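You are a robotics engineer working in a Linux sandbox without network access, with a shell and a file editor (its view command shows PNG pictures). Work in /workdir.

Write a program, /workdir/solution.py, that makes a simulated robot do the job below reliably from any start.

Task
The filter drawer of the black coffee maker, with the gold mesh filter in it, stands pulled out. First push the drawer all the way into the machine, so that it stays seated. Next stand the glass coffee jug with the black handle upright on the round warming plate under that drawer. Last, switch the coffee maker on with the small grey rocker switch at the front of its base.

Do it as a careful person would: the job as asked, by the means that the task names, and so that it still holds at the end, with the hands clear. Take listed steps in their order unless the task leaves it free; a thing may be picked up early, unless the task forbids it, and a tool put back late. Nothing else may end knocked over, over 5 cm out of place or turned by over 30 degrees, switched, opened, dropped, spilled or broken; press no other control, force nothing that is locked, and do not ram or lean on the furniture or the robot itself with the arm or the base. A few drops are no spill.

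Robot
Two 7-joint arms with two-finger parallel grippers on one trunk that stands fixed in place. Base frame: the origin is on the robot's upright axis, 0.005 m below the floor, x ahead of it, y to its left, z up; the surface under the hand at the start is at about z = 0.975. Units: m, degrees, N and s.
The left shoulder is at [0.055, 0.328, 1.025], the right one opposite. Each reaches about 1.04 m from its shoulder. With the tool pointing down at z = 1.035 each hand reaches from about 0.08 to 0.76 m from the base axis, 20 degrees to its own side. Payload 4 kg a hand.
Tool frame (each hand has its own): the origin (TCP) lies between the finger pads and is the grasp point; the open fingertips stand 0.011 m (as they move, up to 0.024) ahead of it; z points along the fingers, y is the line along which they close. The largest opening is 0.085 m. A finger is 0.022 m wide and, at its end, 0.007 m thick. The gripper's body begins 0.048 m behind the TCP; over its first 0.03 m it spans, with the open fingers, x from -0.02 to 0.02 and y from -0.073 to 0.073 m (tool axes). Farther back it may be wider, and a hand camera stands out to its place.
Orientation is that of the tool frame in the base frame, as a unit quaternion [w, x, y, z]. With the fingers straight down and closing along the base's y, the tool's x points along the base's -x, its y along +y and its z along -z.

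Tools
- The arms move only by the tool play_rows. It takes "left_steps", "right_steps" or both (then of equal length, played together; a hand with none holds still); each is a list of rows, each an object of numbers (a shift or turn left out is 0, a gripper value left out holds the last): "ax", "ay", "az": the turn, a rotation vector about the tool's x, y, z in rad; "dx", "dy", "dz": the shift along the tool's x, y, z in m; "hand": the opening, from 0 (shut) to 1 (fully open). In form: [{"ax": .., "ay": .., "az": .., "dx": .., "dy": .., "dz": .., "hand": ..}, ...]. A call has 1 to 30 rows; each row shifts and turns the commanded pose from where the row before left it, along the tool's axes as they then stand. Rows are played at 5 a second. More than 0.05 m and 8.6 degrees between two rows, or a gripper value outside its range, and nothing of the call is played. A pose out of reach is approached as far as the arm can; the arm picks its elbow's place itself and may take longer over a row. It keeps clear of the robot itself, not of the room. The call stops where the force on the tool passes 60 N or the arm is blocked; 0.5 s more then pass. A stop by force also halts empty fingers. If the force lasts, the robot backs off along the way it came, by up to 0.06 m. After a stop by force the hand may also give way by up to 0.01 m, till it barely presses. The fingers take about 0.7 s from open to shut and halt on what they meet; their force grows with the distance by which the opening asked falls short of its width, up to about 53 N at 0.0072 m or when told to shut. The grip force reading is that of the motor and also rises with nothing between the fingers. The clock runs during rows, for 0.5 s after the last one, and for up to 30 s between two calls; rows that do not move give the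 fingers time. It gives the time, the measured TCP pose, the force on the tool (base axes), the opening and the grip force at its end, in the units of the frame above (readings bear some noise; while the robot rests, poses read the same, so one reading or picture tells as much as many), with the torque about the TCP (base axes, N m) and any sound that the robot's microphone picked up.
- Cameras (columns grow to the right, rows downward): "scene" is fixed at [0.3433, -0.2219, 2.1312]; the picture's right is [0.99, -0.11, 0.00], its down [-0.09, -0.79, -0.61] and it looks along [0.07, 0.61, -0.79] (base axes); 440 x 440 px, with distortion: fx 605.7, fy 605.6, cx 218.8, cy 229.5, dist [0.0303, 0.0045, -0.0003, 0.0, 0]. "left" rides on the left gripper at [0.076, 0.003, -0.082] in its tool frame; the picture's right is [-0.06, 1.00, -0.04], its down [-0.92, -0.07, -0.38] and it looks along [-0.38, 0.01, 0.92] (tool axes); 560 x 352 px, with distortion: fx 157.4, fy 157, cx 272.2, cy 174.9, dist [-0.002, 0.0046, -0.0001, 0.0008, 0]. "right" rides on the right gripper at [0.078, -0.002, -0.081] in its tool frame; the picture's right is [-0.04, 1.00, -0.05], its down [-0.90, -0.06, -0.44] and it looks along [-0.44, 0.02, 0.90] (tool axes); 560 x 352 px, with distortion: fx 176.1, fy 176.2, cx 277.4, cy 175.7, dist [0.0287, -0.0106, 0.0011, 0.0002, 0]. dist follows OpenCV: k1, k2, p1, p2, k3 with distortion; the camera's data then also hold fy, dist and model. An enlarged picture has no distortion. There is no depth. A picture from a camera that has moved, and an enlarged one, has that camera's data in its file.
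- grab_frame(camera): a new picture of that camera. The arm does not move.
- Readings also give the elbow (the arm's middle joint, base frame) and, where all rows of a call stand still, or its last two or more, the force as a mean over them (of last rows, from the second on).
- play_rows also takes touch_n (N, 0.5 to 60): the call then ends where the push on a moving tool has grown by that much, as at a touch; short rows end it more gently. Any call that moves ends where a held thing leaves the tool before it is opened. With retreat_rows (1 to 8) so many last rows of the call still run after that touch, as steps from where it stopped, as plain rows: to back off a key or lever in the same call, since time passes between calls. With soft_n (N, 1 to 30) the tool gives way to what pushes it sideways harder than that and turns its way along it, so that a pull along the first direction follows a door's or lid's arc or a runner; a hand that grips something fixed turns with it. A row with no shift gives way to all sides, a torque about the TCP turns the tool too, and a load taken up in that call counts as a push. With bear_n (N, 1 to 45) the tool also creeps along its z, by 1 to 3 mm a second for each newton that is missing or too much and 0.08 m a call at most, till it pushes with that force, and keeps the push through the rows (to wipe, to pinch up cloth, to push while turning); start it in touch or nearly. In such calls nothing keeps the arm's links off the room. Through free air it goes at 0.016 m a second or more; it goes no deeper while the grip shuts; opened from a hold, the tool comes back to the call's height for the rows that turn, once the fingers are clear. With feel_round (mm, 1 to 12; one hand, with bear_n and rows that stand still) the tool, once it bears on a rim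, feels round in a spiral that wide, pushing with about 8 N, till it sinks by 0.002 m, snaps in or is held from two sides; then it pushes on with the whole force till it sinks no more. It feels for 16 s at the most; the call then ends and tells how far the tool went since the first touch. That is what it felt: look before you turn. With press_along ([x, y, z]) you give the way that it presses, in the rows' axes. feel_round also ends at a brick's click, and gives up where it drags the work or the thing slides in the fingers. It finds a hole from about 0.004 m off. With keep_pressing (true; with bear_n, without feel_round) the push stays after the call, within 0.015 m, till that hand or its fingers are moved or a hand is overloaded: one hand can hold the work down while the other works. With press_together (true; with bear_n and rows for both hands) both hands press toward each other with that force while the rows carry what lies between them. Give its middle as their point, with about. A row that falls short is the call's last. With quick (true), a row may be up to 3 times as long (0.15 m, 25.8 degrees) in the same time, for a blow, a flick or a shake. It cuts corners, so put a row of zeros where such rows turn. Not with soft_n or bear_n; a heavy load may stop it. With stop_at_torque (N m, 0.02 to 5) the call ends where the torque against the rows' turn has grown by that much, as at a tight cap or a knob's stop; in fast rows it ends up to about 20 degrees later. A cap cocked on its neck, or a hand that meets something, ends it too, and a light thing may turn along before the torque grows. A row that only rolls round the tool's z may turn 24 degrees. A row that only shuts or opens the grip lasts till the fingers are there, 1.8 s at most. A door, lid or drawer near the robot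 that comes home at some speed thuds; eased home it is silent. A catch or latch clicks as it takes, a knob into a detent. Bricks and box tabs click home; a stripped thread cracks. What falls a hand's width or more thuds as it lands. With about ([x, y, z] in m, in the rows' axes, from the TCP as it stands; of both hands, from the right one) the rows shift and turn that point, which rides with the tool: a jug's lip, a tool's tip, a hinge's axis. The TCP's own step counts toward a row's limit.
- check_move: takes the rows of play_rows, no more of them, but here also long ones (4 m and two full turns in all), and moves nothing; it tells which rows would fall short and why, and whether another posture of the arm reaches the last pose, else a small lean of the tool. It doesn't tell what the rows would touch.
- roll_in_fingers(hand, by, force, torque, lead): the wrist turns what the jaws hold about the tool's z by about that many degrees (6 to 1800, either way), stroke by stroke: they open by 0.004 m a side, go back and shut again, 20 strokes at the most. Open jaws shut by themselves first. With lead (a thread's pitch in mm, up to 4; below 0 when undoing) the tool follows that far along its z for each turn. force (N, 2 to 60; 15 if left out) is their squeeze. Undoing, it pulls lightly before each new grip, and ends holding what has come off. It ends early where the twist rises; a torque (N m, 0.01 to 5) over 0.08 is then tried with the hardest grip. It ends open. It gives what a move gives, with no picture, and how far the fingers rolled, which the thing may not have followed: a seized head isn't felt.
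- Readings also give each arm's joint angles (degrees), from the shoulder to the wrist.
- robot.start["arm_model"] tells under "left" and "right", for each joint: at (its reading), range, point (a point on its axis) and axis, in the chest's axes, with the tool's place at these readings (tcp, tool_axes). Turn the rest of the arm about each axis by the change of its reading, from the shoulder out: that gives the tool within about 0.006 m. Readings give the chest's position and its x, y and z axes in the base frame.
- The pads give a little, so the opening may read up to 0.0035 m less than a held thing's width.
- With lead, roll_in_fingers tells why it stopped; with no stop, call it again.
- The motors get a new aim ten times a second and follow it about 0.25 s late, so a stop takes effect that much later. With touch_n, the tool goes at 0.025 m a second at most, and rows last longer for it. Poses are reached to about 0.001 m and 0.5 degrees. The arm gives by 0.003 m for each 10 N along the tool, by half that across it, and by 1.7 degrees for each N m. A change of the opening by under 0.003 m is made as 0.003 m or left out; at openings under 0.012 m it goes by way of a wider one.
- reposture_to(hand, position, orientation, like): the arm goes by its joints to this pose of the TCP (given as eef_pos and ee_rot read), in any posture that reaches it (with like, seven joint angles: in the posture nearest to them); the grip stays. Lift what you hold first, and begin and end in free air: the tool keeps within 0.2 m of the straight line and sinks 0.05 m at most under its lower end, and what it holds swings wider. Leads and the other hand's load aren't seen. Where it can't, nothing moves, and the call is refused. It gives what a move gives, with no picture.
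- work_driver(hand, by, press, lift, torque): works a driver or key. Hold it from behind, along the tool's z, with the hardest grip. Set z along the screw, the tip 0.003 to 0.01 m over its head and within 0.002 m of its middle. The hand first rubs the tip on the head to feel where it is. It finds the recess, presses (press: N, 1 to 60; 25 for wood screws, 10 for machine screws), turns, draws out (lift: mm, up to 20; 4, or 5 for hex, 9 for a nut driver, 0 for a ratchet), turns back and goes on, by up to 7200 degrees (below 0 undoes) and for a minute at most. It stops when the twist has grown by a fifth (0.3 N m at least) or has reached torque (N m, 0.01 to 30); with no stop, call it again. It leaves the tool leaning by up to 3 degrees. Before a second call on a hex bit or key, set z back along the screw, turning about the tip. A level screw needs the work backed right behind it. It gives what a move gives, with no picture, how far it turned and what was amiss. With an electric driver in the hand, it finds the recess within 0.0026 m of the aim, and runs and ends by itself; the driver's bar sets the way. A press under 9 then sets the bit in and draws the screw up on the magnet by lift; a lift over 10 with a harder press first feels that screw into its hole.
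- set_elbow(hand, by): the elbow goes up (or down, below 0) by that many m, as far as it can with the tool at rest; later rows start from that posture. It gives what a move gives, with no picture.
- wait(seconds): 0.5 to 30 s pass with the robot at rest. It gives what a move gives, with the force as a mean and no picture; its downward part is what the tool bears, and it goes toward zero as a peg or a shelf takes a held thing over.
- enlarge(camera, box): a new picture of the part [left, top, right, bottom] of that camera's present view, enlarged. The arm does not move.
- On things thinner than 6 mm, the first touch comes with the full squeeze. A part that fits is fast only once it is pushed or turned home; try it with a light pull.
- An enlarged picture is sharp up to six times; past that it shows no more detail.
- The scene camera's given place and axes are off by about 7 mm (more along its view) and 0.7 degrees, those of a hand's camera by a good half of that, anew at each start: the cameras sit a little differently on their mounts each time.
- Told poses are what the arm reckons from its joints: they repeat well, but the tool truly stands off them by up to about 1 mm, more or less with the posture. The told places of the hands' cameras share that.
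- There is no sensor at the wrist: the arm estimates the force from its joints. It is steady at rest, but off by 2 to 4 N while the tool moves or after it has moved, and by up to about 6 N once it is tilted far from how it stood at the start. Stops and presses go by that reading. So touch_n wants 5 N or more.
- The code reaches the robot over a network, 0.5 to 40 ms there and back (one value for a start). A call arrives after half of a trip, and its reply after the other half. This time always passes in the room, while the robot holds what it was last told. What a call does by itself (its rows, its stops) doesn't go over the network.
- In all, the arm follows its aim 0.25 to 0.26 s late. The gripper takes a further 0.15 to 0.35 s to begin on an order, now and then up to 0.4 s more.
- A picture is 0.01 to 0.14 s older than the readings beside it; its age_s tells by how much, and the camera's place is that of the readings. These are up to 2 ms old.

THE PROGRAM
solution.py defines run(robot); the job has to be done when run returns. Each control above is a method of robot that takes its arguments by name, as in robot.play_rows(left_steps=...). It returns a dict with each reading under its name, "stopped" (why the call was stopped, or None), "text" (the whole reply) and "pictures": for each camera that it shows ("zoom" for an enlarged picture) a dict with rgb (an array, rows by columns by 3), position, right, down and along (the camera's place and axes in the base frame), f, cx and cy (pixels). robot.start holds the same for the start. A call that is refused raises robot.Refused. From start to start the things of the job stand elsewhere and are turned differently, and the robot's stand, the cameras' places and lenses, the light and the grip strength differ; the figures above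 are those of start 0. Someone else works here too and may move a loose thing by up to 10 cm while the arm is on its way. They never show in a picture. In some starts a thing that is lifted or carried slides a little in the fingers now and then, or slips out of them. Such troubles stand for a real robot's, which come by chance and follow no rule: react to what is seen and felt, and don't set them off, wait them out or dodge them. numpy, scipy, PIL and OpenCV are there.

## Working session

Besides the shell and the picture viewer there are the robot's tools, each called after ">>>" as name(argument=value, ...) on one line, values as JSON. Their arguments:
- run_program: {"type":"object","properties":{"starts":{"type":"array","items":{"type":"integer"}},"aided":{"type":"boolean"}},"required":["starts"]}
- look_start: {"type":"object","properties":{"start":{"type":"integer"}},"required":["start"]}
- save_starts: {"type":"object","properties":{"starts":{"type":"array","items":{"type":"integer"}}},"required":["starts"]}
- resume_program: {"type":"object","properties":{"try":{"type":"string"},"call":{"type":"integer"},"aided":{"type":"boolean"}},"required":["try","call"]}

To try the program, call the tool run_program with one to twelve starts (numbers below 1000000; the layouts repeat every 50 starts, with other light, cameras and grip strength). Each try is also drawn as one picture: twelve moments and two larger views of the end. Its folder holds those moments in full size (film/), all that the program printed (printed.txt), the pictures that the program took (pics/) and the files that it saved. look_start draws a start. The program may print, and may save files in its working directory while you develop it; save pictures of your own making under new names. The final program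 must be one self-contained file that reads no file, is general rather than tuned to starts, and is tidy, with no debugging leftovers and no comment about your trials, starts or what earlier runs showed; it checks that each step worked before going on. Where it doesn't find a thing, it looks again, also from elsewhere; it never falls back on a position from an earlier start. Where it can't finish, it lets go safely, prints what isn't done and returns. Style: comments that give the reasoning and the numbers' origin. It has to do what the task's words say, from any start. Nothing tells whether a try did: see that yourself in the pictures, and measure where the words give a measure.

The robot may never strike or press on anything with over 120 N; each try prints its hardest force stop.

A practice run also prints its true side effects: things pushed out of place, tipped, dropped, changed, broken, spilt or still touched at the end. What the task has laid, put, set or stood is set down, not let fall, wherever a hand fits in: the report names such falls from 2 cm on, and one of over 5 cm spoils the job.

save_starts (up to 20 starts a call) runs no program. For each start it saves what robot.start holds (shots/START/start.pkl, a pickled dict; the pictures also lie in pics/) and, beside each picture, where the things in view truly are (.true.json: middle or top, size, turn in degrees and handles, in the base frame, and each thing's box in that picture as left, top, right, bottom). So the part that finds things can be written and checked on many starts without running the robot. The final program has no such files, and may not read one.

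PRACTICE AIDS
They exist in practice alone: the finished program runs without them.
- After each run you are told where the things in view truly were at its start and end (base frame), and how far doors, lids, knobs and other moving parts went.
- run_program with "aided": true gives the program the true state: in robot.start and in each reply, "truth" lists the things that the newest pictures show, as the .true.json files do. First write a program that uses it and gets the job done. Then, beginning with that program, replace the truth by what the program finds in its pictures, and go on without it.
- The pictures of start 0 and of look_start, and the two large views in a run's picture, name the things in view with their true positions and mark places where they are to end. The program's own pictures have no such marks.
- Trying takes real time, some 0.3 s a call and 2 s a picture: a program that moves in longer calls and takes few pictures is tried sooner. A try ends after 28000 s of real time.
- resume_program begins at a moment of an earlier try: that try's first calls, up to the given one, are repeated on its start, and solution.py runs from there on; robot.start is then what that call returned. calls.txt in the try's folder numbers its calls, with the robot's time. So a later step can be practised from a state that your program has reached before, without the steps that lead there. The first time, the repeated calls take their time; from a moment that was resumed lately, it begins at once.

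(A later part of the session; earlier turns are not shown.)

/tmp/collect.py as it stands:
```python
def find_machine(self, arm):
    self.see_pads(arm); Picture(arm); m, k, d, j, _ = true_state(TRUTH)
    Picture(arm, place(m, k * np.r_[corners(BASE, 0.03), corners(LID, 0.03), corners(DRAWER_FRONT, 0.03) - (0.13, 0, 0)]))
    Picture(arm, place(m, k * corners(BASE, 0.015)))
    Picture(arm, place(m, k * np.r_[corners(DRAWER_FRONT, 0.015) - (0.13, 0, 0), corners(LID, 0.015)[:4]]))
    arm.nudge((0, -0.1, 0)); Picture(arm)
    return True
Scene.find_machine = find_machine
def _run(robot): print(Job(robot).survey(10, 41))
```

>>> run_program(starts=[5,6,12,17,21,30,37,8,13,31,34,24], aided=true)

```text
start 5: the program crashed; ended at 2 s after 2 calls; force stops 0; side effects: none; picture: runs/023_start5/film.png
truly, at the start (base frame, m): filter drawer middle [0.494, 0.504, 1.124], slid to 0.1163 (shut 0.0, open 0.121); coffee carafe middle [0.297, 0.492, 0.959], turned -145.0 degrees; warming plate top [0.632, 0.519, 0.93], turned -84.0 degrees; coffee maker switch middle [0.546, 0.51, 0.91], turned to -12.0 degrees (shut -12.0, open 12.0); round storage lid middle [0.666, -0.428, 0.975], turned -83.0 degrees; plastic bowl lid middle [0.696, -0.247, 1.019], turned 96.0 degrees; dish rack middle [0.688, -0.353, 0.961], turned -84.0 degrees; dishwasher latch middle [0.339, -0.227, 0.782], slid to 0.0 (shut 0.0, open 0.053); mesh coffee filter middle [0.514, 0.506, 1.138], turned -84.0 degrees; floral pot lid middle [0.456, 0.22, 0.991], turned -84.0 degrees; wooden drain board middle [0.693, -0.351, 0.896], turned -84.0 degrees; glass turntable plate middle [0.495, 0.002, 0.958], turned -84.0 degrees; glass turntable plate middle [0.495, 0.005, 0.948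], turned -84.0 degrees; stemless wine glass middle [0.687, -0.149, 0.948], turned -83.0 degrees; tub lid middle [0.755, -0.394, 0.983], turned -84.0 degrees; dishwasher program dial middle [0.33, -0.433, 0.715], turned to 0.0 degrees (shut 0.0, open 180.0)
truly, at the end (base frame, m): filter drawer middle [0.494, 0.504, 1.124], slid to 0.1163 (shut 0.0, open 0.121); coffee carafe middle [0.297, 0.492, 0.959], turned -145.0 degrees; warming plate top [0.632, 0.519, 0.93], turned -84.0 degrees; coffee maker switch middle [0.546, 0.51, 0.91], turned to -12.0 degrees (shut -12.0, open 12.0); round storage lid middle [0.666, -0.428, 0.975], turned -83.0 degrees; mug middle [0.641, 0.191, 1.33], turned -94.0 degrees; plastic bowl lid middle [0.696, -0.247, 1.019], turned 96.0 degrees; dish rack middle [0.688, -0.353, 0.961], turned -84.0 degrees; dishwasher latch middle [0.339, -0.227, 0.782], slid to 0.0 (shut 0.0, open 0.053); mesh coffee filter middle [0.514, 0.506, 1.138], turned -84.0 degrees; wooden drain board middle [0.693, -0.351, 0.896], turned -84.0 degrees; glass turntable plate middle [0.495, 0.002, 0.958], turned -84.0 degrees; glass turntable plate middle [0.495, 0.005, 0.948], turned -84.0 degrees; stemless wine glass middle [0.687, -0.149, 0.948], turned -83.0 degrees; tub lid middle [0.755, -0.394, 0.983], turned -84.0 degrees; cup cupboard left door middle [0.548, 0.396, 1.677], turned to 0.0 degrees (shut 0.0, open 86.0)
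truly, parts that move: filter drawer slides from 0 (shut) to 121 (open) mm: 116.3 at the start, 116.3 to 116.3 on the way, 116.3 at the end; coffee maker switch turns from -12 (shut) to 12 (open) degrees: -12 at the start, -12 to -12 on the way, -12 at the end; dishwasher latch slides from 0 (shut) to 53 (open) mm: 0 at the start, 0 to 0 on the way, 0 at the end; dishwasher program dial turns from 0 (shut) to 180 (open) degrees: 0 at the start, 0 to 0 on the way, 0 at the end; cup cupboard left door turns from 0 (shut) to 86 (open) degrees: 0 at the start, 0 to 0 on the way, 0 at the end
Traceback (most recent call last):
  File "solution.py", line 1398, in run
    try: _run(Tap(robot))
         ~~~~^^^^^^^^^^^^
  File "solution.py", line 1408, in _run
    def _run(robot): print(Job(robot).survey(10, 41))
                           ~~~~~~~~~~~~~~~~~^^^^^^^^
  File "solution.py", line 1035, in survey
    return self.go(plan) is not None and self.scene.find_machine(self.arm)
                                         ~~~~~~~~~~~~~~~~~~~~~~~^^^^^^^^^^
  File "solution.py", line 1401, in find_machine
    self.see_pads(arm); Picture(arm); m, k, d, j, _ = true_state(TRUTH)
    ~~~~~~~~~~~~~^^^^^
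  File "solution.py", line 847, in see_pads
    self.estimate.fit(Picture(arm, place(arm.pose, 1.3 * pads)), ['pads'])
                      ~~~~~~~^^^^^^^^^^^^^^^^^^^^^^^^^^^^^^^^^^
  File "solution.py", line 572, in __init__
    self.data = arm.robot.enlarge(camera=arm.side, box=box)['pictures']['zoom']
                ~~~~~~~~~~~~~~~~~^^^^^^^^^^^^^^^^^^^^^^^^^^
  File "solution.py", line 1383, in enlarge
    prior=(JOB[0].scene.estimate.values.copy(), JOB[0].scene.estimate.covariance.copy()), clock=r['clock']))
                                                                                                ~^^^^^^^^^
KeyError: 'clock'

start 6: the program crashed; ended at 3 s after 3 calls; force stops 0; side effects: none; picture: runs/023_start6/film.png
truly, at the start (base frame, m): filter drawer middle [0.588, 0.469, 1.082], slid to 0.1073 (shut 0.0, open 0.117); coffee carafe middle [0.401, 0.474, 0.923], turned -47.0 degrees; warming plate top [0.718, 0.48, 0.895], turned -85.0 degrees; coffee maker switch middle [0.634, 0.473, 0.876], turned to -12.0 degrees (shut -12.0, open 12.0); mesh coffee filter middle [0.608, 0.471, 1.095], turned -85.0 degrees; glass turntable plate middle [0.575, -0.015, 0.921], turned -85.0 degrees; glass turntable plate middle [0.575, -0.012, 0.911], turned -85.0 degrees; floral pot lid middle [0.542, 0.197, 0.954], turned -85.0 degrees; baking sheet middle [0.567, 0.074, 0.894], turned -84.0 degrees; baking sheet middle [0.567, 0.077, 0.883], turned -85.0 degrees; baking sheet middle [0.567, 0.081, 0.872], turned -87.0 degrees; drying mat middle [0.591, 0.059, 0.86], turned -85.0 degrees; water tank middle [0.729, 0.373, 0.983], turned -85.0 degrees
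truly, at the end (base frame, m): filter drawer middle [0.588, 0.469, 1.082], slid to 0.1073 (shut 0.0, open 0.117); coffee carafe middle [0.401, 0.474, 0.923], turned -47.0 degrees; warming plate top [0.718, 0.48, 0.895], turned -85.0 degrees; coffee maker switch middle [0.634, 0.473, 0.876], turned to -12.0 degrees (shut -12.0, open 12.0); glass turntable plate middle [0.575, -0.015, 0.921], turned -85.0 degrees; glass turntable plate middle [0.575, -0.012, 0.911], turned -85.0 degrees; floral pot lid middle [0.542, 0.197, 0.954], turned -85.0 degrees; baking sheet middle [0.567, 0.074, 0.894], turned -84.0 degrees; baking sheet middle [0.567, 0.077, 0.883], turned -85.0 degrees; baking sheet middle [0.567, 0.081, 0.872], turned -87.0 degrees; mug middle [0.729, 0.166, 1.283], turned -129.0 degrees; drying mat middle [0.591, 0.059, 0.86], turned -85.0 degrees; cup cupboard left door middle [0.634, 0.364, 1.614], turned to 0.0 degrees (shut 0.0, open 86.0); mesh coffee filter middle [0.608, 0.471, 1.095], turned -85.0 degrees
truly, parts that move: filter drawer slides from 0 (shut) to 117 (open) mm: 107.3 at the start, 107.3 to 107.3 on the way, 107.3 at the end; coffee maker switch turns from -12 (shut) to 12 (open) degrees: -12 at the start, -12 to -12 on the way, -12 at the end; cup cupboard left door turns from 0 (shut) to 86 (open) degrees: 0 at the start, 0 to 0 on the way, 0 at the end
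Traceback (most recent call last):
  File "solution.py", line 1398, in run
    try: _run(Tap(robot))
         ~~~~^^^^^^^^^^^^
  File "solution.py", line 1408, in _run
    def _run(robot): print(Job(robot).survey(10, 41))
                           ~~~~~~~~~~~~~~~~~^^^^^^^^
  File "solution.py", line 1035, in survey
    return self.go(plan) is not None and self.scene.find_machine(self.arm)
                                         ~~~~~~~~~~~~~~~~~~~~~~~^^^^^^^^^^
  File "solution.py", line 1401, in find_machine
    self.see_pads(arm); Picture(arm); m, k, d, j, _ = true_state(TRUTH)
    ~~~~~~~~~~~~~^^^^^
  File "solution.py", line 847, in see_pads
    self.estimate.fit(Picture(arm, place(arm.pose, 1.3 * pads)), ['pads'])
                      ~~~~~~~^^^^^^^^^^^^^^^^^^^^^^^^^^^^^^^^^^
  File "solution.py", line 572, in __init__
    self.data = arm.robot.enlarge(camera=arm.side, box=box)['pictures']['zoom']
                ~~~~~~~~~~~~~~~~~^^^^^^^^^^^^^^^^^^^^^^^^^^
  File "solution.py", line 1383, in enlarge
    prior=(JOB[0].scene.estimate.values.copy(), JOB[0].scene.estimate.covariance.copy()), clock=r['clock']))
                                                                                                ~^^^^^^^^^
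KeyError: 'clock'

start 12: the program crashed; ended at 8 s after 4 calls; force stops 0; side effects: none; picture: runs/023_start12/film.png
truly, at the start (base frame, m): filter drawer middle [0.571, 0.401, 1.082], slid to 0.0991 (shut 0.0, open 0.117); coffee carafe middle [0.391, 0.394, 0.923], turned 24.0 degrees; warming plate top [0.693, 0.4, 0.894], turned -90.0 degrees; coffee maker switch middle [0.608, 0.401, 0.875], turned to -12.0 degrees (shut -12.0, open 12.0); mesh coffee filter middle [0.591, 0.401, 1.096], turned -90.0 degrees; floral pot lid middle [0.49, 0.132, 0.952], turned -90.0 degrees; glass turntable plate middle [0.503, -0.083, 0.921], turned -90.0 degrees; glass turntable plate middle [0.503, -0.079, 0.911], turned -90.0 degrees; baking sheet middle [0.504, 0.007, 0.894], turned -89.0 degrees; baking sheet middle [0.504, 0.011, 0.883], turned -90.0 degrees; baking sheet middle [0.504, 0.015, 0.872], turned -92.0 degrees; drying mat middle [0.527, -0.009, 0.859], turned -90.0 degrees; water tank middle [0.694, 0.292, 0.983], turned -90.0 degrees; coffee maker middle [0.723, 0.366, 1.016], turned -90.0 degrees
truly, at the end (base frame, m): filter drawer middle [0.571, 0.401, 1.082], slid to 0.0991 (shut 0.0, open 0.117); coffee carafe middle [0.391, 0.394, 0.923], turned 24.0 degrees; warming plate top [0.693, 0.4, 0.894], turned -90.0 degrees; coffee maker switch middle [0.608, 0.401, 0.875], turned to -12.0 degrees (shut -12.0, open 12.0); floral pot lid middle [0.49, 0.132, 0.952], turned -90.0 degrees; glass turntable plate middle [0.503, -0.083, 0.921], turned -90.0 degrees; glass turntable plate middle [0.503, -0.079, 0.911], turned -90.0 degrees; baking sheet middle [0.504, 0.007, 0.894], turned -89.0 degrees; baking sheet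 middle [0.504, 0.011, 0.883], turned -90.0 degrees; baking sheet middle [0.504, 0.015, 0.872], turned -92.0 degrees; drying mat middle [0.527, -0.009, 0.859], turned -90.0 degrees; cup cupboard left door middle [0.598, 0.292, 1.616], turned to 0.0 degrees (shut 0.0, open 86.0); mesh coffee filter middle [0.591, 0.401, 1.096], turned -90.0 degrees
truly, parts that move: filter drawer slides from 0 (shut) to 117 (open) mm: 99.1 at the start, 99.1 to 99.1 on the way, 99.1 at the end; coffee maker switch turns from -12 (shut) to 12 (open) degrees: -12 at the start, -12 to -12 on the way, -12 at the end; cup cupboard left door turns from 0 (shut) to 86 (open) degrees: 0 at the start, 0 to 0 on the way, 0 at the end
Traceback (most recent call last):
  File "solution.py", line 1398, in run
    try: _run(Tap(robot))
         ~~~~^^^^^^^^^^^^
  File "solution.py", line 1408, in _run
    def _run(robot): print(Job(robot).survey(10, 41))
                           ~~~~~~~~~~~~~~~~~^^^^^^^^
  File "solution.py", line 1035, in survey
    return self.go(plan) is not None and self.scene.find_machine(self.arm)
                                         ~~~~~~~~~~~~~~~~~~~~~~~^^^^^^^^^^
  File "solution.py", line 1401, in find_machine
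    self.see_pads(arm); Picture(arm); m, k, d, j, _ = true_state(TRUTH)
    ~~~~~~~~~~~~~^^^^^
  File "solution.py", line 847, in see_pads
    self.estimate.fit(Picture(arm, place(arm.pose, 1.3 * pads)), ['pads'])
                      ~~~~~~~^^^^^^^^^^^^^^^^^^^^^^^^^^^^^^^^^^
  File "solution.py", line 572, in __init__
    self.data = arm.robot.enlarge(camera=arm.side, box=box)['pictures']['zoom']
                ~~~~~~~~~~~~~~~~~^^^^^^^^^^^^^^^^^^^^^^^^^^
  File "solution.py", line 1383, in enlarge
    prior=(JOB[0].scene.estimate.values.copy(), JOB[0].scene.estimate.covariance.copy()), clock=r['clock']))
                                                                                                ~^^^^^^^^^
KeyError: 'clock'

start 17: the program crashed; ended at 19 s after 4 calls; force stops 0; side effects: none; picture: runs/023_start17/film.png
truly, at the start (base frame, m): filter drawer middle [0.578, 0.466, 1.087], slid to 0.1021 (shut 0.0, open 0.119); coffee carafe middle [0.531, 0.457, 0.925], turned 169.0 degrees; warming plate top [0.703, 0.478, 0.897], turned -84.0 degrees; coffee maker switch middle [0.618, 0.47, 0.877], turned to -12.0 degrees (shut -12.0, open 12.0); mesh coffee filter middle [0.598, 0.468, 1.101], turned -84.0 degrees; glass turntable plate middle [0.562, -0.027, 0.924], turned -84.0 degrees; glass turntable plate middle [0.562, -0.023, 0.914], turned -84.0 degrees; floral pot lid middle [0.526, 0.189, 0.958], turned -84.0 degrees; baking sheet middle [0.553, 0.064, 0.896], turned -83.0 degrees; baking sheet middle [0.553, 0.067, 0.885], turned -84.0 degrees; baking sheet middle [0.553, 0.071, 0.874], turned -86.0 degrees; drying mat middle [0.579, 0.048, 0.861], turned -84.0 degrees
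truly, at the end (base frame, m): filter drawer middle [0.578, 0.466, 1.087], slid to 0.1021 (shut 0.0, open 0.119); coffee carafe middle [0.531, 0.457, 0.925], turned 169.0 degrees; warming plate top [0.703, 0.478, 0.897], turned -84.0 degrees; coffee maker switch middle [0.618, 0.47, 0.877], turned to -12.0 degrees (shut -12.0, open 12.0); glass turntable plate middle [0.562, -0.027, 0.924], turned -84.0 degrees; glass turntable plate middle [0.562, -0.023, 0.914], turned -84.0 degrees; floral pot lid middle [0.526, 0.189, 0.958], turned -84.0 degrees; baking sheet middle [0.553, 0.064, 0.896], turned -83.0 degrees; baking sheet middle [0.553, 0.067, 0.885], turned -84.0 degrees; mug middle [0.702, 0.185, 1.29], turned -151.0 degrees; baking sheet middle [0.553, 0.071, 0.874], turned -86.0 degrees; drying mat middle [0.579, 0.048, 0.861], turned -84.0 degrees; cup cupboard left door middle [0.619, 0.359, 1.629], turned to 0.0 degrees (shut 0.0, open 86.0); mesh coffee filter middle [0.598, 0.468, 1.101], turned -84.0 degrees
truly, parts that move: filter drawer slides from 0 (shut) to 119 (open) mm: 102.1 at the start, 102.1 to 102.1 on the way, 102.1 at the end; coffee maker switch turns from -12 (shut) to 12 (open) degrees: -12 at the start, -12 to -12 on the way, -12 at the end; cup cupboard left door turns from 0 (shut) to 86 (open) degrees: 0 at the start, 0 to 0 on the way, 0 at the end
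Traceback (most recent call last):
  File "solution.py", line 1398, in run
    try: _run(Tap(robot))
         ~~~~^^^^^^^^^^^^
  File "solution.py", line 1408, in _run
    def _run(robot): print(Job(robot).survey(10, 41))
                           ~~~~~~~~~~~~~~~~~^^^^^^^^
  File "solution.py", line 1035, in survey
    return self.go(plan) is not None and self.scene.find_machine(self.arm)
                                         ~~~~~~~~~~~~~~~~~~~~~~~^^^^^^^^^^
  File "solution.py", line 1401, in find_machine
    self.see_pads(arm); Picture(arm); m, k, d, j, _ = true_state(TRUTH)
    ~~~~~~~~~~~~~^^^^^
  File "solution.py", line 847, in see_pads
    self.estimate.fit(Picture(arm, place(arm.pose, 1.3 * pads)), ['pads'])
                      ~~~~~~~^^^^^^^^^^^^^^^^^^^^^^^^^^^^^^^^^^
  File "solution.py", line 572, in __init__
    self.data = arm.robot.enlarge(camera=arm.side, box=box)['pictures']['zoom']
                ~~~~~~~~~~~~~~~~~^^^^^^^^^^^^^^^^^^^^^^^^^^
  File "solution.py", line 1383, in enlarge
    prior=(JOB[0].scene.estimate.values.copy(), JOB[0].scene.estimate.covariance.copy()), clock=r['clock']))
                                                                                                ~^^^^^^^^^
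KeyError: 'clock'

start 21: the program crashed; ended at 17 s after 2 calls; force stops 0; side effects: none; picture: runs/023_start21/film.png
truly, at the start (base frame, m): filter drawer middle [0.67, 0.39, 1.129], slid to 0.1069 (shut 0.0, open 0.122); coffee carafe middle [0.601, 0.376, 0.963], turned 71.0 degrees; warming plate top [0.8, 0.387, 0.934], turned -91.0 degrees; coffee maker switch middle [0.713, 0.389, 0.914], turned to -12.0 degrees (shut -12.0, open 12.0); dishwasher latch middle [0.409, -0.319, 0.785], slid to 0.0 (shut 0.0, open 0.054); glass turntable plate middle [0.595, -0.113, 0.963], turned -91.0 degrees; glass turntable plate middle [0.595, -0.109, 0.952], turned -91.0 degrees; mesh coffee filter middle [0.691, 0.389, 1.144], turned -91.0 degrees; plastic bowl lid middle [0.761, -0.389, 1.024], turned 84.0 degrees; dishwasher stop button middle [0.385, -0.243, 0.713], slid to -0.0 (shut 0.0, open 0.003); round storage lid middle [0.71, -0.553, 0.979], turned -91.0 degrees; dish rack middle [0.741, -0.491, 0.963], turned -91.0 degrees; dishwasher hot wash button middle [0.386, -0.209, 0.713], slid to -0.0 (shut 0.0, open 0.003); baking sheet middle [0.597, -0.019, 0.934], turned -90.0 degrees; baking sheet middle [0.597, -0.015, 0.923], turned -91.0 degrees; dishwasher heated dry button middle [0.387, -0.176, 0.713], slid to -0.0 (shut 0.0, open 0.003)
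truly, at the end (base frame, m): filter drawer middle [0.67, 0.39, 1.129], slid to 0.1069 (shut 0.0, open 0.122); coffee carafe middle [0.601, 0.376, 0.963], turned 71.0 degrees; warming plate top [0.8, 0.387, 0.934], turned -91.0 degrees; coffee maker switch middle [0.713, 0.389, 0.914], turned to -12.0 degrees (shut -12.0, open 12.0); dishwasher latch middle [0.409, -0.319, 0.785], slid to 0.0 (shut 0.0, open 0.054); glass turntable plate middle [0.595, -0.113, 0.963], turned -91.0 degrees; glass turntable plate middle [0.595, -0.109, 0.952], turned -91.0 degrees; plastic bowl lid middle [0.761, -0.389, 1.024], turned 84.0 degrees; dishwasher stop button middle [0.385, -0.243, 0.713], slid to -0.0 (shut 0.0, open 0.003); round storage lid middle [0.71, -0.553, 0.979], turned -91.0 degrees; dish rack middle [0.741, -0.491, 0.963], turned -91.0 degrees; dishwasher hot wash button middle [0.386, -0.209, 0.713], slid to -0.0 (shut 0.0, open 0.003); baking sheet middle [0.597, -0.019, 0.934], turned -90.0 degrees; baking sheet middle [0.597, -0.015, 0.923], turned -91.0 degrees; dishwasher heated dry button middle [0.387, -0.176, 0.713], slid to -0.0 (shut 0.0, open 0.003); stemless wine glass middle [0.78, -0.277, 0.952], turned -85.0 degrees
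truly, parts that move: filter drawer slides from 0 (shut) to 122 (open) mm: 106.9 at the start, 106.9 to 106.9 on the way, 106.9 at the end; coffee maker switch turns from -12 (shut) to 12 (open) degrees: -12 at the start, -12 to -12 on the way, -12 at the end; dishwasher latch slides from 0 (shut) to 54 (open) mm: 0 at the start, 0 to 0 on the way, 0 at the end; dishwasher stop button slides from 0 (shut) to 3 (open) mm: -0 at the start, -0 to -0 on the way, -0 at the end; dishwasher hot wash button slides from 0 (shut) to 3 (open) mm: -0 at the start, -0 to -0 on the way, -0 at the end; dishwasher heated dry button slides from 0 (shut) to 3 (open) mm: -0 at the start, -0 to -0 on the way, -0 at the end
Traceback (most recent call last):
  File "solution.py", line 1398, in run
    try: _run(Tap(robot))
         ~~~~^^^^^^^^^^^^
  File "solution.py", line 1408, in _run
    def _run(robot): print(Job(robot).survey(10, 41))
                           ~~~~~~~~~~~~~~~~~^^^^^^^^
  File "solution.py", line 1035, in survey
    return self.go(plan) is not None and self.scene.find_machine(self.arm)
                                         ~~~~~~~~~~~~~~~~~~~~~~~^^^^^^^^^^
  File "solution.py", line 1401, in find_machine
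    self.see_pads(arm); Picture(arm); m, k, d, j, _ = true_state(TRUTH)
    ~~~~~~~~~~~~~^^^^^
  File "solution.py", line 847, in see_pads
    self.estimate.fit(Picture(arm, place(arm.pose, 1.3 * pads)), ['pads'])
                      ~~~~~~~^^^^^^^^^^^^^^^^^^^^^^^^^^^^^^^^^^
  File "solution.py", line 572, in __init__
    self.data = arm.robot.enlarge(camera=arm.side, box=box)['pictures']['zoom']
                ~~~~~~~~~~~~~~~~~^^^^^^^^^^^^^^^^^^^^^^^^^^
  File "solution.py", line 1383, in enlarge
    prior=(JOB[0].scene.estimate.values.copy(), JOB[0].scene.estimate.covariance.copy()), clock=r['clock']))
                                                                                                ~^^^^^^^^^
KeyError: 'clock'

start 30: the program crashed; ended at 18 s after 2 calls; force stops 0; side effects: none; picture: runs/023_start30/film.png
truly, at the start (base frame, m): filter drawer middle [0.659, 0.375, 1.116], slid to 0.1184 (shut 0.0, open 0.121); coffee carafe middle [0.467, 0.4, 0.952], turned -178.0 degrees; warming plate top [0.8, 0.36, 0.923], turned -96.0 degrees; coffee maker switch middle [0.714, 0.369, 0.903], turned to -12.0 degrees (shut -12.0, open 12.0); glass turntable plate middle [0.56, -0.117, 0.949], turned -96.0 degrees; glass turntable plate middle [0.561, -0.113, 0.939], turned -96.0 degrees; dishwasher latch middle [0.361, -0.307, 0.775], slid to 0.0 (shut 0.0, open 0.053); plastic bowl lid middle [0.706, -0.4, 1.012], turned 92.0 degrees; round storage lid middle [0.641, -0.56, 0.968], turned -96.0 degrees; dish rack middle [0.677, -0.501, 0.952], turned -96.0 degrees; stemless wine glass middle [0.715, -0.276, 0.941], turned -96.0 degrees; mesh coffee filter middle [0.68, 0.372, 1.13], turned -96.0 degrees; wooden drain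 board middle [0.682, -0.499, 0.889], turned -96.0 degrees; baking sheet middle [0.57, -0.023, 0.921], turned -95.0 degrees; baking sheet middle [0.569, -0.022, 0.909], turned -95.0 degrees; drying mat middle [0.591, -0.043, 0.886], turned -96.0 degrees
truly, at the end (base frame, m): filter drawer middle [0.659, 0.375, 1.116], slid to 0.1184 (shut 0.0, open 0.121); coffee carafe middle [0.467, 0.4, 0.952], turned -178.0 degrees; warming plate top [0.8, 0.36, 0.923], turned -96.0 degrees; coffee maker switch middle [0.714, 0.369, 0.903], turned to -12.0 degrees (shut -12.0, open 12.0); glass turntable plate middle [0.56, -0.117, 0.949], turned -96.0 degrees; glass turntable plate middle [0.561, -0.113, 0.939], turned -96.0 degrees; dishwasher latch middle [0.361, -0.307, 0.775], slid to 0.0 (shut 0.0, open 0.053); plastic bowl lid middle [0.706, -0.4, 1.012], turned 92.0 degrees; round storage lid middle [0.641, -0.56, 0.968], turned -96.0 degrees; dish rack middle [0.677, -0.501, 0.952], turned -96.0 degrees; stemless wine glass middle [0.715, -0.276, 0.941], turned -96.0 degrees; wooden drain board middle [0.682, -0.499, 0.889], turned -96.0 degrees; baking sheet middle [0.57, -0.023, 0.921], turned -95.0 degrees; baking sheet middle [0.569, -0.022, 0.909], turned -95.0 degrees; drying mat middle [0.591, -0.043, 0.886], turned -96.0 degrees; dishwasher stop button middle [0.344, -0.229, 0.705], slid to -0.0 (shut 0.0, open 0.003)
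truly, parts that move: filter drawer slides from 0 (shut) to 121 (open) mm: 118.4 at the start, 118.4 to 118.4 on the way, 118.4 at the end; coffee maker switch turns from -12 (shut) to 12 (open) degrees: -12 at the start, -12 to -12 on the way, -12 at the end; dishwasher latch slides from 0 (shut) to 53 (open) mm: 0 at the start, 0 to 0 on the way, 0 at the end; dishwasher stop button slides from 0 (shut) to 3 (open) mm: -0 at the start, -0 to -0 on the way, -0 at the end
Traceback (most recent call last):
  File "solution.py", line 1398, in run
    try: _run(Tap(robot))
         ~~~~^^^^^^^^^^^^
  File "solution.py", line 1408, in _run
    def _run(robot): print(Job(robot).survey(10, 41))
                           ~~~~~~~~~~~~~~~~~^^^^^^^^
  File "solution.py", line 1035, in survey
    return self.go(plan) is not None and self.scene.find_machine(self.arm)
                                         ~~~~~~~~~~~~~~~~~~~~~~~^^^^^^^^^^
  File "solution.py", line 1401, in find_machine
    self.see_pads(arm); Picture(arm); m, k, d, j, _ = true_state(TRUTH)
    ~~~~~~~~~~~~~^^^^^
  File "solution.py", line 847, in see_pads
    self.estimate.fit(Picture(arm, place(arm.pose, 1.3 * pads)), ['pads'])
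                      ~~~~~~~^^^^^^^^^^^^^^^^^^^^^^^^^^^^^^^^^^
  File "solution.py", line 572, in __init__
    self.data = arm.robot.enlarge(camera=arm.side, box=box)['pictures']['zoom']
                ~~~~~~~~~~~~~~~~~^^^^^^^^^^^^^^^^^^^^^^^^^^
  File "solution.py", line 1383, in enlarge
    prior=(JOB[0].scene.estimate.values.copy(), JOB[0].scene.estimate.covariance.copy()), clock=r['clock']))
                                                                                                ~^^^^^^^^^
KeyError: 'clock'

start 37: the program crashed; ended at 4 s after 4 calls; force stops 0; side effects: none; picture: runs/023_start37/film.png
truly, at the start (base frame, m): filter drawer middle [0.858, -0.139, 1.232], slid to 0.1277 (shut 0.0, open 0.133); coffee carafe middle [0.695, -0.018, 1.051], turned -55.0 degrees; coffee maker switch middle [0.902, -0.176, 0.997], turned to -12.0 degrees (shut -12.0, open 12.0); baking sheet middle [0.53, -0.447, 1.018], turned -128.0 degrees; glass turntable plate middle [0.466, -0.526, 1.048], turned -129.0 degrees; glass turntable plate middle [0.468, -0.523, 1.037], turned -129.0 degrees; baking sheet middle [0.533, -0.444, 1.005], turned -129.0 degrees; baking sheet middle [0.535, -0.441, 0.993], turned -131.0 degrees; floral pot lid middle [0.608, -0.328, 1.084], turned -129.0 degrees; drying mat middle [0.537, -0.479, 0.979], turned -129.0 degrees; dishwasher latch middle [0.165, -0.58, 0.856], slid to 0.0 (shut 0.0, open 0.059)
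truly, at the end (base frame, m): filter drawer middle [0.858, -0.139, 1.232], slid to 0.1277 (shut 0.0, open 0.133); coffee carafe middle [0.695, -0.018, 1.051], turned -55.0 degrees; warming plate top [0.976, -0.236, 1.019], turned -129.0 degrees; coffee maker switch middle [0.902, -0.176, 0.997], turned to -12.0 degrees (shut -12.0, open 12.0); baking sheet middle [0.53, -0.447, 1.018], turned -128.0 degrees; glass turntable plate middle [0.466, -0.526, 1.048], turned -129.0 degrees; glass turntable plate middle [0.468, -0.523, 1.037], turned -129.0 degrees; baking sheet middle [0.533, -0.444, 1.005], turned -129.0 degrees; baking sheet middle [0.535, -0.441, 0.993], turned -131.0 degrees; floral pot lid middle [0.608, -0.328, 1.084], turned -129.0 degrees; drying mat middle [0.537, -0.479, 0.979], turned -129.0 degrees; dishwasher latch middle [0.165, -0.58, 0.856], slid to 0.0 (shut 0.0, open 0.059)
truly, parts that move: filter drawer slides from 0 (shut) to 133 (open) mm: 127.7 at the start, 127.7 to 127.7 on the way, 127.7 at the end; coffee maker switch turns from -12 (shut) to 12 (open) degrees: -12 at the start, -12 to -12 on the way, -12 at the end; dishwasher latch slides from 0 (shut) to 59 (open) mm: 0 at the start, 0 to 0 on the way, 0 at the end
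Traceback (most recent call last):
  File "solution.py", line 1398, in run
    try: _run(Tap(robot))
         ~~~~^^^^^^^^^^^^
  File "solution.py", line 1408, in _run
    def _run(robot): print(Job(robot).survey(10, 41))
                           ~~~~~~~~~~~~~~~~~^^^^^^^^
  File "solution.py", line 1035, in survey
    return self.go(plan) is not None and self.scene.find_machine(self.arm)
                                         ~~~~~~~~~~~~~~~~~~~~~~~^^^^^^^^^^
  File "solution.py", line 1401, in find_machine
    self.see_pads(arm); Picture(arm); m, k, d, j, _ = true_state(TRUTH)
    ~~~~~~~~~~~~~^^^^^
  File "solution.py", line 847, in see_pads
    self.estimate.fit(Picture(arm, place(arm.pose, 1.3 * pads)), ['pads'])
                      ~~~~~~~^^^^^^^^^^^^^^^^^^^^^^^^^^^^^^^^^^
  File "solution.py", line 572, in __init__
    self.data = arm.robot.enlarge(camera=arm.side, box=box)['pictures']['zoom']
                ~~~~~~~~~~~~~~~~~^^^^^^^^^^^^^^^^^^^^^^^^^^
  File "solution.py", line 1383, in enlarge
    prior=(JOB[0].scene.estimate.values.copy(), JOB[0].scene.estimate.covariance.copy()), clock=r['clock']))
                                                                                                ~^^^^^^^^^
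KeyError: 'clock'

start 8: the program crashed; ended at 4 s after 3 calls; force stops 0; side effects: none; picture: runs/023_start8/film.png
truly, at the start (base frame, m): filter drawer middle [0.56, 0.442, 1.245], slid to 0.1246 (shut 0.0, open 0.134); coffee carafe middle [0.487, 0.41, 1.062], turned -116.0 degrees; coffee maker switch middle [0.614, 0.443, 1.008], turned to -12.0 degrees (shut -12.0, open 12.0); floral pot lid middle [0.487, 0.135, 1.095], turned -89.0 degrees; mesh coffee filter middle [0.583, 0.443, 1.26], turned -89.0 degrees; glass turntable plate middle [0.507, -0.11, 1.059], turned -89.0 degrees; glass turntable plate middle [0.506, -0.106, 1.048], turned -89.0 degrees; stemless wine glass middle [0.689, -0.283, 1.05], turned -89.0 degrees; plastic bowl lid middle [0.701, -0.402, 1.13], turned 91.0 degrees; water tank middle [0.715, 0.32, 1.132], turned -89.0 degrees; dish rack middle [0.681, -0.521, 1.066], turned -89.0 degrees; baking sheet middle [0.505, -0.007, 1.029], turned -88.0 degrees; round storage lid middle [0.648, -0.582, 1.08], turned -90.0 degrees; drying mat middle [0.53, -0.027, 0.99], turned -89.0 degrees; baking sheet middle [0.505, -0.003, 1.016], turned -89.0 degrees; baking sheet middle [0.505, 0.001, 1.004], turned -91.0 degrees
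truly, at the end (base frame, m): filter drawer middle [0.56, 0.442, 1.245], slid to 0.1246 (shut 0.0, open 0.134); coffee carafe middle [0.487, 0.41, 1.062], turned -116.0 degrees; coffee maker switch middle [0.614, 0.443, 1.008], turned to -12.0 degrees (shut -12.0, open 12.0); glass turntable plate middle [0.507, -0.11, 1.059], turned -89.0 degrees; glass turntable plate middle [0.506, -0.106, 1.048], turned -89.0 degrees; mesh coffee filter middle [0.583, 0.443, 1.26], turned -89.0 degrees; stemless wine glass middle [0.689, -0.283, 1.05], turned -89.0 degrees; plastic bowl lid middle [0.701, -0.402, 1.13], turned 91.0 degrees; dish rack middle [0.681, -0.521, 1.066], turned -89.0 degrees; baking sheet middle [0.505, -0.007, 1.029], turned -88.0 degrees; floral pot lid middle [0.487, 0.135, 1.095], turned -89.0 degrees; round storage lid middle [0.648, -0.582, 1.08], turned -90.0 degrees; drying mat middle [0.53, -0.027, 0.99], turned -89.0 degrees; baking sheet middle [0.505, -0.003, 1.016], turned -89.0 degrees; baking sheet middle [0.505, 0.001, 1.004], turned -91.0 degrees; wooden drain board middle [0.687, -0.519, 0.992], turned -89.0 degrees
truly, parts that move: filter drawer slides from 0 (shut) to 134 (open) mm: 124.6 at the start, 124.6 to 124.6 on the way, 124.6 at the end; coffee maker switch turns from -12 (shut) to 12 (open) degrees: -12 at the start, -12 to -12 on the way, -12 at the end
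Traceback (most recent call last):
  File "solution.py", line 1398, in run
    try: _run(Tap(robot))
         ~~~~^^^^^^^^^^^^
  File "solution.py", line 1408, in _run
    def _run(robot): print(Job(robot).survey(10, 41))
                           ~~~~~~~~~~~~~~~~~^^^^^^^^
  File "solution.py", line 1035, in survey
    return self.go(plan) is not None and self.scene.find_machine(self.arm)
                                         ~~~~~~~~~~~~~~~~~~~~~~~^^^^^^^^^^
  File "solution.py", line 1401, in find_machine
    self.see_pads(arm); Picture(arm); m, k, d, j, _ = true_state(TRUTH)
    ~~~~~~~~~~~~~^^^^^
  File "solution.py", line 847, in see_pads
    self.estimate.fit(Picture(arm, place(arm.pose, 1.3 * pads)), ['pads'])
                      ~~~~~~~^^^^^^^^^^^^^^^^^^^^^^^^^^^^^^^^^^
  File "solution.py", line 572, in __init__
    self.data = arm.robot.enlarge(camera=arm.side, box=box)['pictures']['zoom']
                ~~~~~~~~~~~~~~~~~^^^^^^^^^^^^^^^^^^^^^^^^^^
  File "solution.py", line 1383, in enlarge
    prior=(JOB[0].scene.estimate.values.copy(), JOB[0].scene.estimate.covariance.copy()), clock=r['clock']))
                                                                                                ~^^^^^^^^^
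KeyError: 'clock'

start 13: the program crashed; ended at 4 s after 3 calls; force stops 0; side effects: none; picture: runs/023_start13/film.png
truly, at the start (base frame, m): filter drawer middle [0.621, 0.448, 1.241], slid to 0.1286 (shut 0.0, open 0.134); coffee carafe middle [0.533, 0.459, 1.058], turned 103.0 degrees; coffee maker switch middle [0.679, 0.446, 1.004], turned to -12.0 degrees (shut -12.0, open 12.0); floral pot lid middle [0.536, 0.141, 1.094], turned -92.0 degrees; dishwasher latch middle [0.338, -0.329, 0.862], slid to 0.0 (shut 0.0, open 0.059); glass turntable plate middle [0.544, -0.104, 1.058], turned -92.0 degrees; glass turntable plate middle [0.544, -0.1, 1.047], turned -92.0 degrees; mesh coffee filter middle [0.644, 0.448, 1.257], turned -92.0 degrees; plastic bowl lid middle [0.727, -0.402, 1.126], turned 88.0 degrees; dishwasher stop button middle [0.313, -0.244, 0.784], slid to -0.0 (shut 0.0, open 0.003); dishwasher hot wash button middle [0.314, -0.208, 0.784], slid to -0.0 (shut 0.0, open 0.003); dish rack middle [0.702, -0.521, 1.062], turned -92.0 degrees; dishwasher heated dry button middle [0.315, -0.171, 0.784], slid to -0.0 (shut 0.0, open 0.003); round storage lid middle [0.664, -0.592, 1.077], turned -92.0 degrees; baking sheet middle [0.548, -0.001, 1.027], turned -90.0 degrees; baking sheet middle [0.546, 0.009, 1.001], turned -94.0 degrees
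truly, at the end (base frame, m): filter drawer middle [0.621, 0.448, 1.241], slid to 0.1286 (shut 0.0, open 0.134); coffee carafe middle [0.533, 0.459, 1.058], turned 103.0 degrees; warming plate top [0.776, 0.443, 1.026], turned -92.0 degrees; coffee maker switch middle [0.679, 0.446, 1.004], turned to -12.0 degrees (shut -12.0, open 12.0); dishwasher latch middle [0.338, -0.329, 0.862], slid to 0.0 (shut 0.0, open 0.059); glass turntable plate middle [0.544, -0.104, 1.058], turned -92.0 degrees; glass turntable plate middle [0.544, -0.1, 1.047], turned -92.0 degrees; plastic bowl lid middle [0.727, -0.402, 1.126], turned 88.0 degrees; dishwasher stop button middle [0.313, -0.244, 0.784], slid to -0.0 (shut 0.0, open 0.003); dishwasher hot wash button middle [0.314, -0.208, 0.784], slid to -0.0 (shut 0.0, open 0.003); mesh coffee filter middle [0.644, 0.448, 1.257], turned -92.0 degrees; dish rack middle [0.702, -0.521, 1.062], turned -92.0 degrees; dishwasher heated dry button middle [0.315, -0.171, 0.784], slid to -0.0 (shut 0.0, open 0.003); round storage lid middle [0.664, -0.592, 1.077], turned -92.0 degrees; baking sheet middle [0.548, -0.001, 1.027], turned -90.0 degrees; stemless wine glass middle [0.756, -0.283, 1.046], turned -61.0 degrees
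truly, parts that move: filter drawer slides from 0 (shut) to 134 (open) mm: 128.6 at the start, 128.6 to 128.6 on the way, 128.6 at the end; coffee maker switch turns from -12 (shut) to 12 (open) degrees: -12 at the start, -12 to -12 on the way, -12 at the end; dishwasher latch slides from 0 (shut) to 59 (open) mm: 0 at the start, 0 to 0 on the way, 0 at the end; dishwasher stop button slides from 0 (shut) to 3 (open) mm: -0 at the start, -0 to -0 on the way, -0 at the end; dishwasher hot wash button slides from 0 (shut) to 3 (open) mm: -0 at the start, -0 to -0 on the way, -0 at the end; dishwasher heated dry button slides from 0 (shut) to 3 (open) mm: -0 at the start, -0 to -0 on the way, -0 at the end
Traceback (most recent call last):
  File "solution.py", line 1398, in run
    try: _run(Tap(robot))
         ~~~~^^^^^^^^^^^^
  File "solution.py", line 1408, in _run
    def _run(robot): print(Job(robot).survey(10, 41))
                           ~~~~~~~~~~~~~~~~~^^^^^^^^
  File "solution.py", line 1035, in survey
    return self.go(plan) is not None and self.scene.find_machine(self.arm)
                                         ~~~~~~~~~~~~~~~~~~~~~~~^^^^^^^^^^
  File "solution.py", line 1401, in find_machine
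    self.see_pads(arm); Picture(arm); m, k, d, j, _ = true_state(TRUTH)
    ~~~~~~~~~~~~~^^^^^
  File "solution.py", line 847, in see_pads
    self.estimate.fit(Picture(arm, place(arm.pose, 1.3 * pads)), ['pads'])
                      ~~~~~~~^^^^^^^^^^^^^^^^^^^^^^^^^^^^^^^^^^
  File "solution.py", line 572, in __init__
    self.data = arm.robot.enlarge(camera=arm.side, box=box)['pictures']['zoom']
                ~~~~~~~~~~~~~~~~~^^^^^^^^^^^^^^^^^^^^^^^^^^
  File "solution.py", line 1383, in enlarge
    prior=(JOB[0].scene.estimate.values.copy(), JOB[0].scene.estimate.covariance.copy()), clock=r['clock']))
                                                                                                ~^^^^^^^^^
KeyError: 'clock'

start 31: the program crashed; ended at 3 s after 3 calls; force stops 0; side effects: none; picture: runs/023_start31/film.png
truly, at the start (base frame, m): filter drawer middle [0.579, 0.43, 1.243], slid to 0.1256 (shut 0.0, open 0.134); coffee carafe middle [0.502, 0.41, 1.06], turned -169.0 degrees; coffee maker switch middle [0.634, 0.429, 1.006], turned to -12.0 degrees (shut -12.0, open 12.0); floral pot lid middle [0.493, 0.125, 1.099], turned -91.0 degrees; glass turntable plate middle [0.504, -0.122, 1.06], turned -91.0 degrees; glass turntable plate middle [0.504, -0.117, 1.049], turned -91.0 degrees; mesh coffee filter middle [0.602, 0.429, 1.258], turned -91.0 degrees; plastic bowl lid middle [0.689, -0.418, 1.127], turned 89.0 degrees; stemless wine glass middle [0.717, -0.308, 1.048], turned -59.0 degrees; water tank middle [0.729, 0.302, 1.13], turned -91.0 degrees; baking sheet middle [0.506, -0.019, 1.029], turned -90.0 degrees; dish rack middle [0.665, -0.536, 1.064], turned -91.0 degrees; drying mat middle [0.532, -0.038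, 0.988], turned -91.0 degrees; baking sheet middle [0.506, -0.014, 1.016], turned -91.0 degrees; round storage lid middle [0.629, -0.596, 1.078], turned -92.0 degrees; baking sheet middle [0.504, -0.009, 1.003], turned -94.0 degrees
truly, at the end (base frame, m): filter drawer middle [0.579, 0.43, 1.243], slid to 0.1256 (shut 0.0, open 0.134); coffee carafe middle [0.502, 0.41, 1.06], turned -169.0 degrees; coffee maker switch middle [0.634, 0.429, 1.006], turned to -12.0 degrees (shut -12.0, open 12.0); glass turntable plate middle [0.504, -0.122, 1.06], turned -91.0 degrees; glass turntable plate middle [0.504, -0.117, 1.049], turned -91.0 degrees; plastic bowl lid middle [0.689, -0.418, 1.127], turned 89.0 degrees; mesh coffee filter middle [0.602, 0.429, 1.258], turned -91.0 degrees; stemless wine glass middle [0.717, -0.308, 1.048], turned -59.0 degrees; baking sheet middle [0.506, -0.019, 1.029], turned -90.0 degrees; dish rack middle [0.665, -0.536, 1.064], turned -91.0 degrees; drying mat middle [0.532, -0.038, 0.988], turned -91.0 degrees; baking sheet middle [0.506, -0.014, 1.016], turned -91.0 degrees; round storage lid middle [0.629, -0.596, 1.078], turned -92.0 degrees; baking sheet middle [0.504, -0.009, 1.003], turned -94.0 degrees; floral pot lid middle [0.493, 0.125, 1.099], turned -91.0 degrees; wooden drain board middle [0.67, -0.534, 0.99], turned -91.0 degrees
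truly, parts that move: filter drawer slides from 0 (shut) to 134 (open) mm: 125.6 at the start, 125.6 to 125.6 on the way, 125.6 at the end; coffee maker switch turns from -12 (shut) to 12 (open) degrees: -12 at the start, -12 to -12 on the way, -12 at the end
Traceback (most recent call last):
  File "solution.py", line 1398, in run
    try: _run(Tap(robot))
         ~~~~^^^^^^^^^^^^
  File "solution.py", line 1408, in _run
    def _run(robot): print(Job(robot).survey(10, 41))
                           ~~~~~~~~~~~~~~~~~^^^^^^^^
  File "solution.py", line 1035, in survey
    return self.go(plan) is not None and self.scene.find_machine(self.arm)
                                         ~~~~~~~~~~~~~~~~~~~~~~~^^^^^^^^^^
  File "solution.py", line 1401, in find_machine
    self.see_pads(arm); Picture(arm); m, k, d, j, _ = true_state(TRUTH)
    ~~~~~~~~~~~~~^^^^^
  File "solution.py", line 847, in see_pads
    self.estimate.fit(Picture(arm, place(arm.pose, 1.3 * pads)), ['pads'])
                      ~~~~~~~^^^^^^^^^^^^^^^^^^^^^^^^^^^^^^^^^^
  File "solution.py", line 572, in __init__
    self.data = arm.robot.enlarge(camera=arm.side, box=box)['pictures']['zoom']
                ~~~~~~~~~~~~~~~~~^^^^^^^^^^^^^^^^^^^^^^^^^^
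  File "solution.py", line 1383, in enlarge
    prior=(JOB[0].scene.estimate.values.copy(), JOB[0].scene.estimate.covariance.copy()), clock=r['clock']))
                                                                                                ~^^^^^^^^^
KeyError: 'clock'

start 34: the program crashed; ended at 3 s after 2 calls; force stops 0; side effects: none; picture: runs/023_start34/film.png
truly, at the start (base frame, m): filter drawer middle [0.569, 0.481, 1.091], slid to 0.1167 (shut 0.0, open 0.119); coffee carafe middle [0.46, 0.43, 0.929], turned -96.0 degrees; warming plate top [0.708, 0.494, 0.9], turned -85.0 degrees; coffee maker switch middle [0.622, 0.486, 0.881], turned to -12.0 degrees (shut -12.0, open 12.0); mesh coffee filter middle [0.589, 0.482, 1.105], turned -85.0 degrees; glass turntable plate middle [0.565, -0.012, 0.927], turned -85.0 degrees; glass turntable plate middle [0.565, -0.008, 0.917], turned -85.0 degrees; floral pot lid middle [0.53, 0.204, 0.961], turned -85.0 degrees; baking sheet middle [0.557, 0.079, 0.9], turned -83.0 degrees; baking sheet middle [0.556, 0.083, 0.888], turned -85.0 degrees; baking sheet middle [0.556, 0.086, 0.877], turned -87.0 degrees; drying mat middle [0.582, 0.064, 0.864], turned -85.0 degrees
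truly, at the end (base frame, m): filter drawer middle [0.569, 0.481, 1.091], slid to 0.1167 (shut 0.0, open 0.119); coffee carafe middle [0.46, 0.43, 0.929], turned -96.0 degrees; warming plate top [0.708, 0.494, 0.9], turned -85.0 degrees; coffee maker switch middle [0.622, 0.486, 0.881], turned to -12.0 degrees (shut -12.0, open 12.0); glass turntable plate middle [0.565, -0.012, 0.927], turned -85.0 degrees; glass turntable plate middle [0.565, -0.008, 0.917], turned -85.0 degrees; floral pot lid middle [0.53, 0.204, 0.961], turned -85.0 degrees; baking sheet middle [0.557, 0.079, 0.9], turned -83.0 degrees; baking sheet middle [0.556, 0.083, 0.888], turned -85.0 degrees; mug middle [0.717, 0.198, 1.296], turned -135.0 degrees; baking sheet middle [0.556, 0.086, 0.877], turned -87.0 degrees; drying mat middle [0.582, 0.064, 0.864], turned -85.0 degrees; mesh coffee filter middle [0.589, 0.482, 1.105], turned -85.0 degrees; cup cupboard left door middle [0.624, 0.375, 1.633], turned to 0.0 degrees (shut 0.0, open 86.0)
truly, parts that move: filter drawer slides from 0 (shut) to 119 (open) mm: 116.7 at the start, 116.7 to 116.7 on the way, 116.7 at the end; coffee maker switch turns from -12 (shut) to 12 (open) degrees: -12 at the start, -12 to -12 on the way, -12 at the end; cup cupboard left door turns from 0 (shut) to 86 (open) degrees: 0 at the start, 0 to 0 on the way, 0 at the end
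Traceback (most recent call last):
  File "solution.py", line 1398, in run
    try: _run(Tap(robot))
         ~~~~^^^^^^^^^^^^
  File "solution.py", line 1408, in _run
    def _run(robot): print(Job(robot).survey(10, 41))
                           ~~~~~~~~~~~~~~~~~^^^^^^^^
  File "solution.py", line 1035, in survey
    return self.go(plan) is not None and self.scene.find_machine(self.arm)
                                         ~~~~~~~~~~~~~~~~~~~~~~~^^^^^^^^^^
  File "solution.py", line 1401, in find_machine
    self.see_pads(arm); Picture(arm); m, k, d, j, _ = true_state(TRUTH)
    ~~~~~~~~~~~~~^^^^^
  File "solution.py", line 847, in see_pads
    self.estimate.fit(Picture(arm, place(arm.pose, 1.3 * pads)), ['pads'])
                      ~~~~~~~^^^^^^^^^^^^^^^^^^^^^^^^^^^^^^^^^^
  File "solution.py", line 572, in __init__
    self.data = arm.robot.enlarge(camera=arm.side, box=box)['pictures']['zoom']
                ~~~~~~~~~~~~~~~~~^^^^^^^^^^^^^^^^^^^^^^^^^^
  File "solution.py", line 1383, in enlarge
    prior=(JOB[0].scene.estimate.values.copy(), JOB[0].scene.estimate.covariance.copy()), clock=r['clock']))
                                                                                                ~^^^^^^^^^
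KeyError: 'clock'

start 24: the program crashed; ended at 4 s after 4 calls; force stops 0; side effects: none; picture: runs/023_start24/film.png
truly, at the start (base frame, m): filter drawer middle [0.549, 0.442, 1.09], slid to 0.1083 (shut 0.0, open 0.117); coffee carafe middle [0.434, 0.394, 0.93], turned -11.0 degrees; warming plate top [0.68, 0.441, 0.902], turned -90.0 degrees; coffee maker switch middle [0.595, 0.441, 0.882], turned to -12.0 degrees (shut -12.0, open 12.0); mesh coffee filter middle [0.568, 0.441, 1.103], turned -90.0 degrees; glass turntable plate middle [0.49, -0.043, 0.929], turned -90.0 degrees; glass turntable plate middle [0.49, -0.039, 0.919], turned -90.0 degrees; floral pot lid middle [0.477, 0.172, 0.96], turned -91.0 degrees; baking sheet middle [0.491, 0.047, 0.902], turned -89.0 degrees; baking sheet middle [0.491, 0.051, 0.89], turned -90.0 degrees; baking sheet middle [0.49, 0.056, 0.879], turned -93.0 degrees; drying mat middle [0.513, 0.031, 0.866], turned -90.0 degrees; water tank middle [0.681, 0.332, 0.991], turned -90.0 degrees
truly, at the end (base frame, m): filter drawer middle [0.549, 0.442, 1.09], slid to 0.1083 (shut 0.0, open 0.117); coffee carafe middle [0.434, 0.394, 0.93], turned -11.0 degrees; warming plate top [0.68, 0.441, 0.902], turned -90.0 degrees; coffee maker switch middle [0.595, 0.441, 0.882], turned to -12.0 degrees (shut -12.0, open 12.0); glass turntable plate middle [0.49, -0.043, 0.929], turned -90.0 degrees; glass turntable plate middle [0.49, -0.039, 0.919], turned -90.0 degrees; floral pot lid middle [0.477, 0.172, 0.96], turned -91.0 degrees; mug middle [0.673, 0.129, 1.291], turned -146.0 degrees; baking sheet middle [0.491, 0.047, 0.902], turned -89.0 degrees; cup cupboard left door middle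 [0.585, 0.332, 1.625], turned to 0.0 degrees (shut 0.0, open 86.0); baking sheet middle [0.491, 0.051, 0.89], turned -90.0 degrees; mesh coffee filter middle [0.568, 0.441, 1.103], turned -90.0 degrees; baking sheet middle [0.49, 0.056, 0.879], turned -93.0 degrees; drying mat middle [0.513, 0.031, 0.866], turned -90.0 degrees
truly, parts that move: filter drawer slides from 0 (shut) to 117 (open) mm: 108.3 at the start, 108.3 to 108.3 on the way, 108.3 at the end; coffee maker switch turns from -12 (shut) to 12 (open) degrees: -12 at the start, -12 to -12 on the way, -12 at the end; cup cupboard left door turns from 0 (shut) to 86 (open) degrees: 0 at the start, 0 to 0 on the way, 0 at the end
Traceback (most recent call last):
  File "solution.py", line 1398, in run
    try: _run(Tap(robot))
         ~~~~^^^^^^^^^^^^
  File "solution.py", line 1408, in _run
    def _run(robot): print(Job(robot).survey(10, 41))
                           ~~~~~~~~~~~~~~~~~^^^^^^^^
  File "solution.py", line 1035, in survey
    return self.go(plan) is not None and self.scene.find_machine(self.arm)
                                         ~~~~~~~~~~~~~~~~~~~~~~~^^^^^^^^^^
  File "solution.py", line 1401, in find_machine
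    self.see_pads(arm); Picture(arm); m, k, d, j, _ = true_state(TRUTH)
    ~~~~~~~~~~~~~^^^^^
  File "solution.py", line 847, in see_pads
    self.estimate.fit(Picture(arm, place(arm.pose, 1.3 * pads)), ['pads'])
                      ~~~~~~~^^^^^^^^^^^^^^^^^^^^^^^^^^^^^^^^^^
  File "solution.py", line 572, in __init__
    self.data = arm.robot.enlarge(camera=arm.side, box=box)['pictures']['zoom']
                ~~~~~~~~~~~~~~~~~^^^^^^^^^^^^^^^^^^^^^^^^^^
  File "solution.py", line 1383, in enlarge
    prior=(JOB[0].scene.estimate.values.copy(), JOB[0].scene.estimate.covariance.copy()), clock=r['clock']))
                                                                                                ~^^^^^^^^^
KeyError: 'clock'
```

```bash
cd /workdir; sed -i "s/clock=r\['clock'\]))/clock=arm.reply['clock']))/" dev/logger.py; cat src/p[0-4]*.py dev/logger.py /tmp/collect.py > solution.py; python3 -c "import solution"
```

```text
(no output)
```

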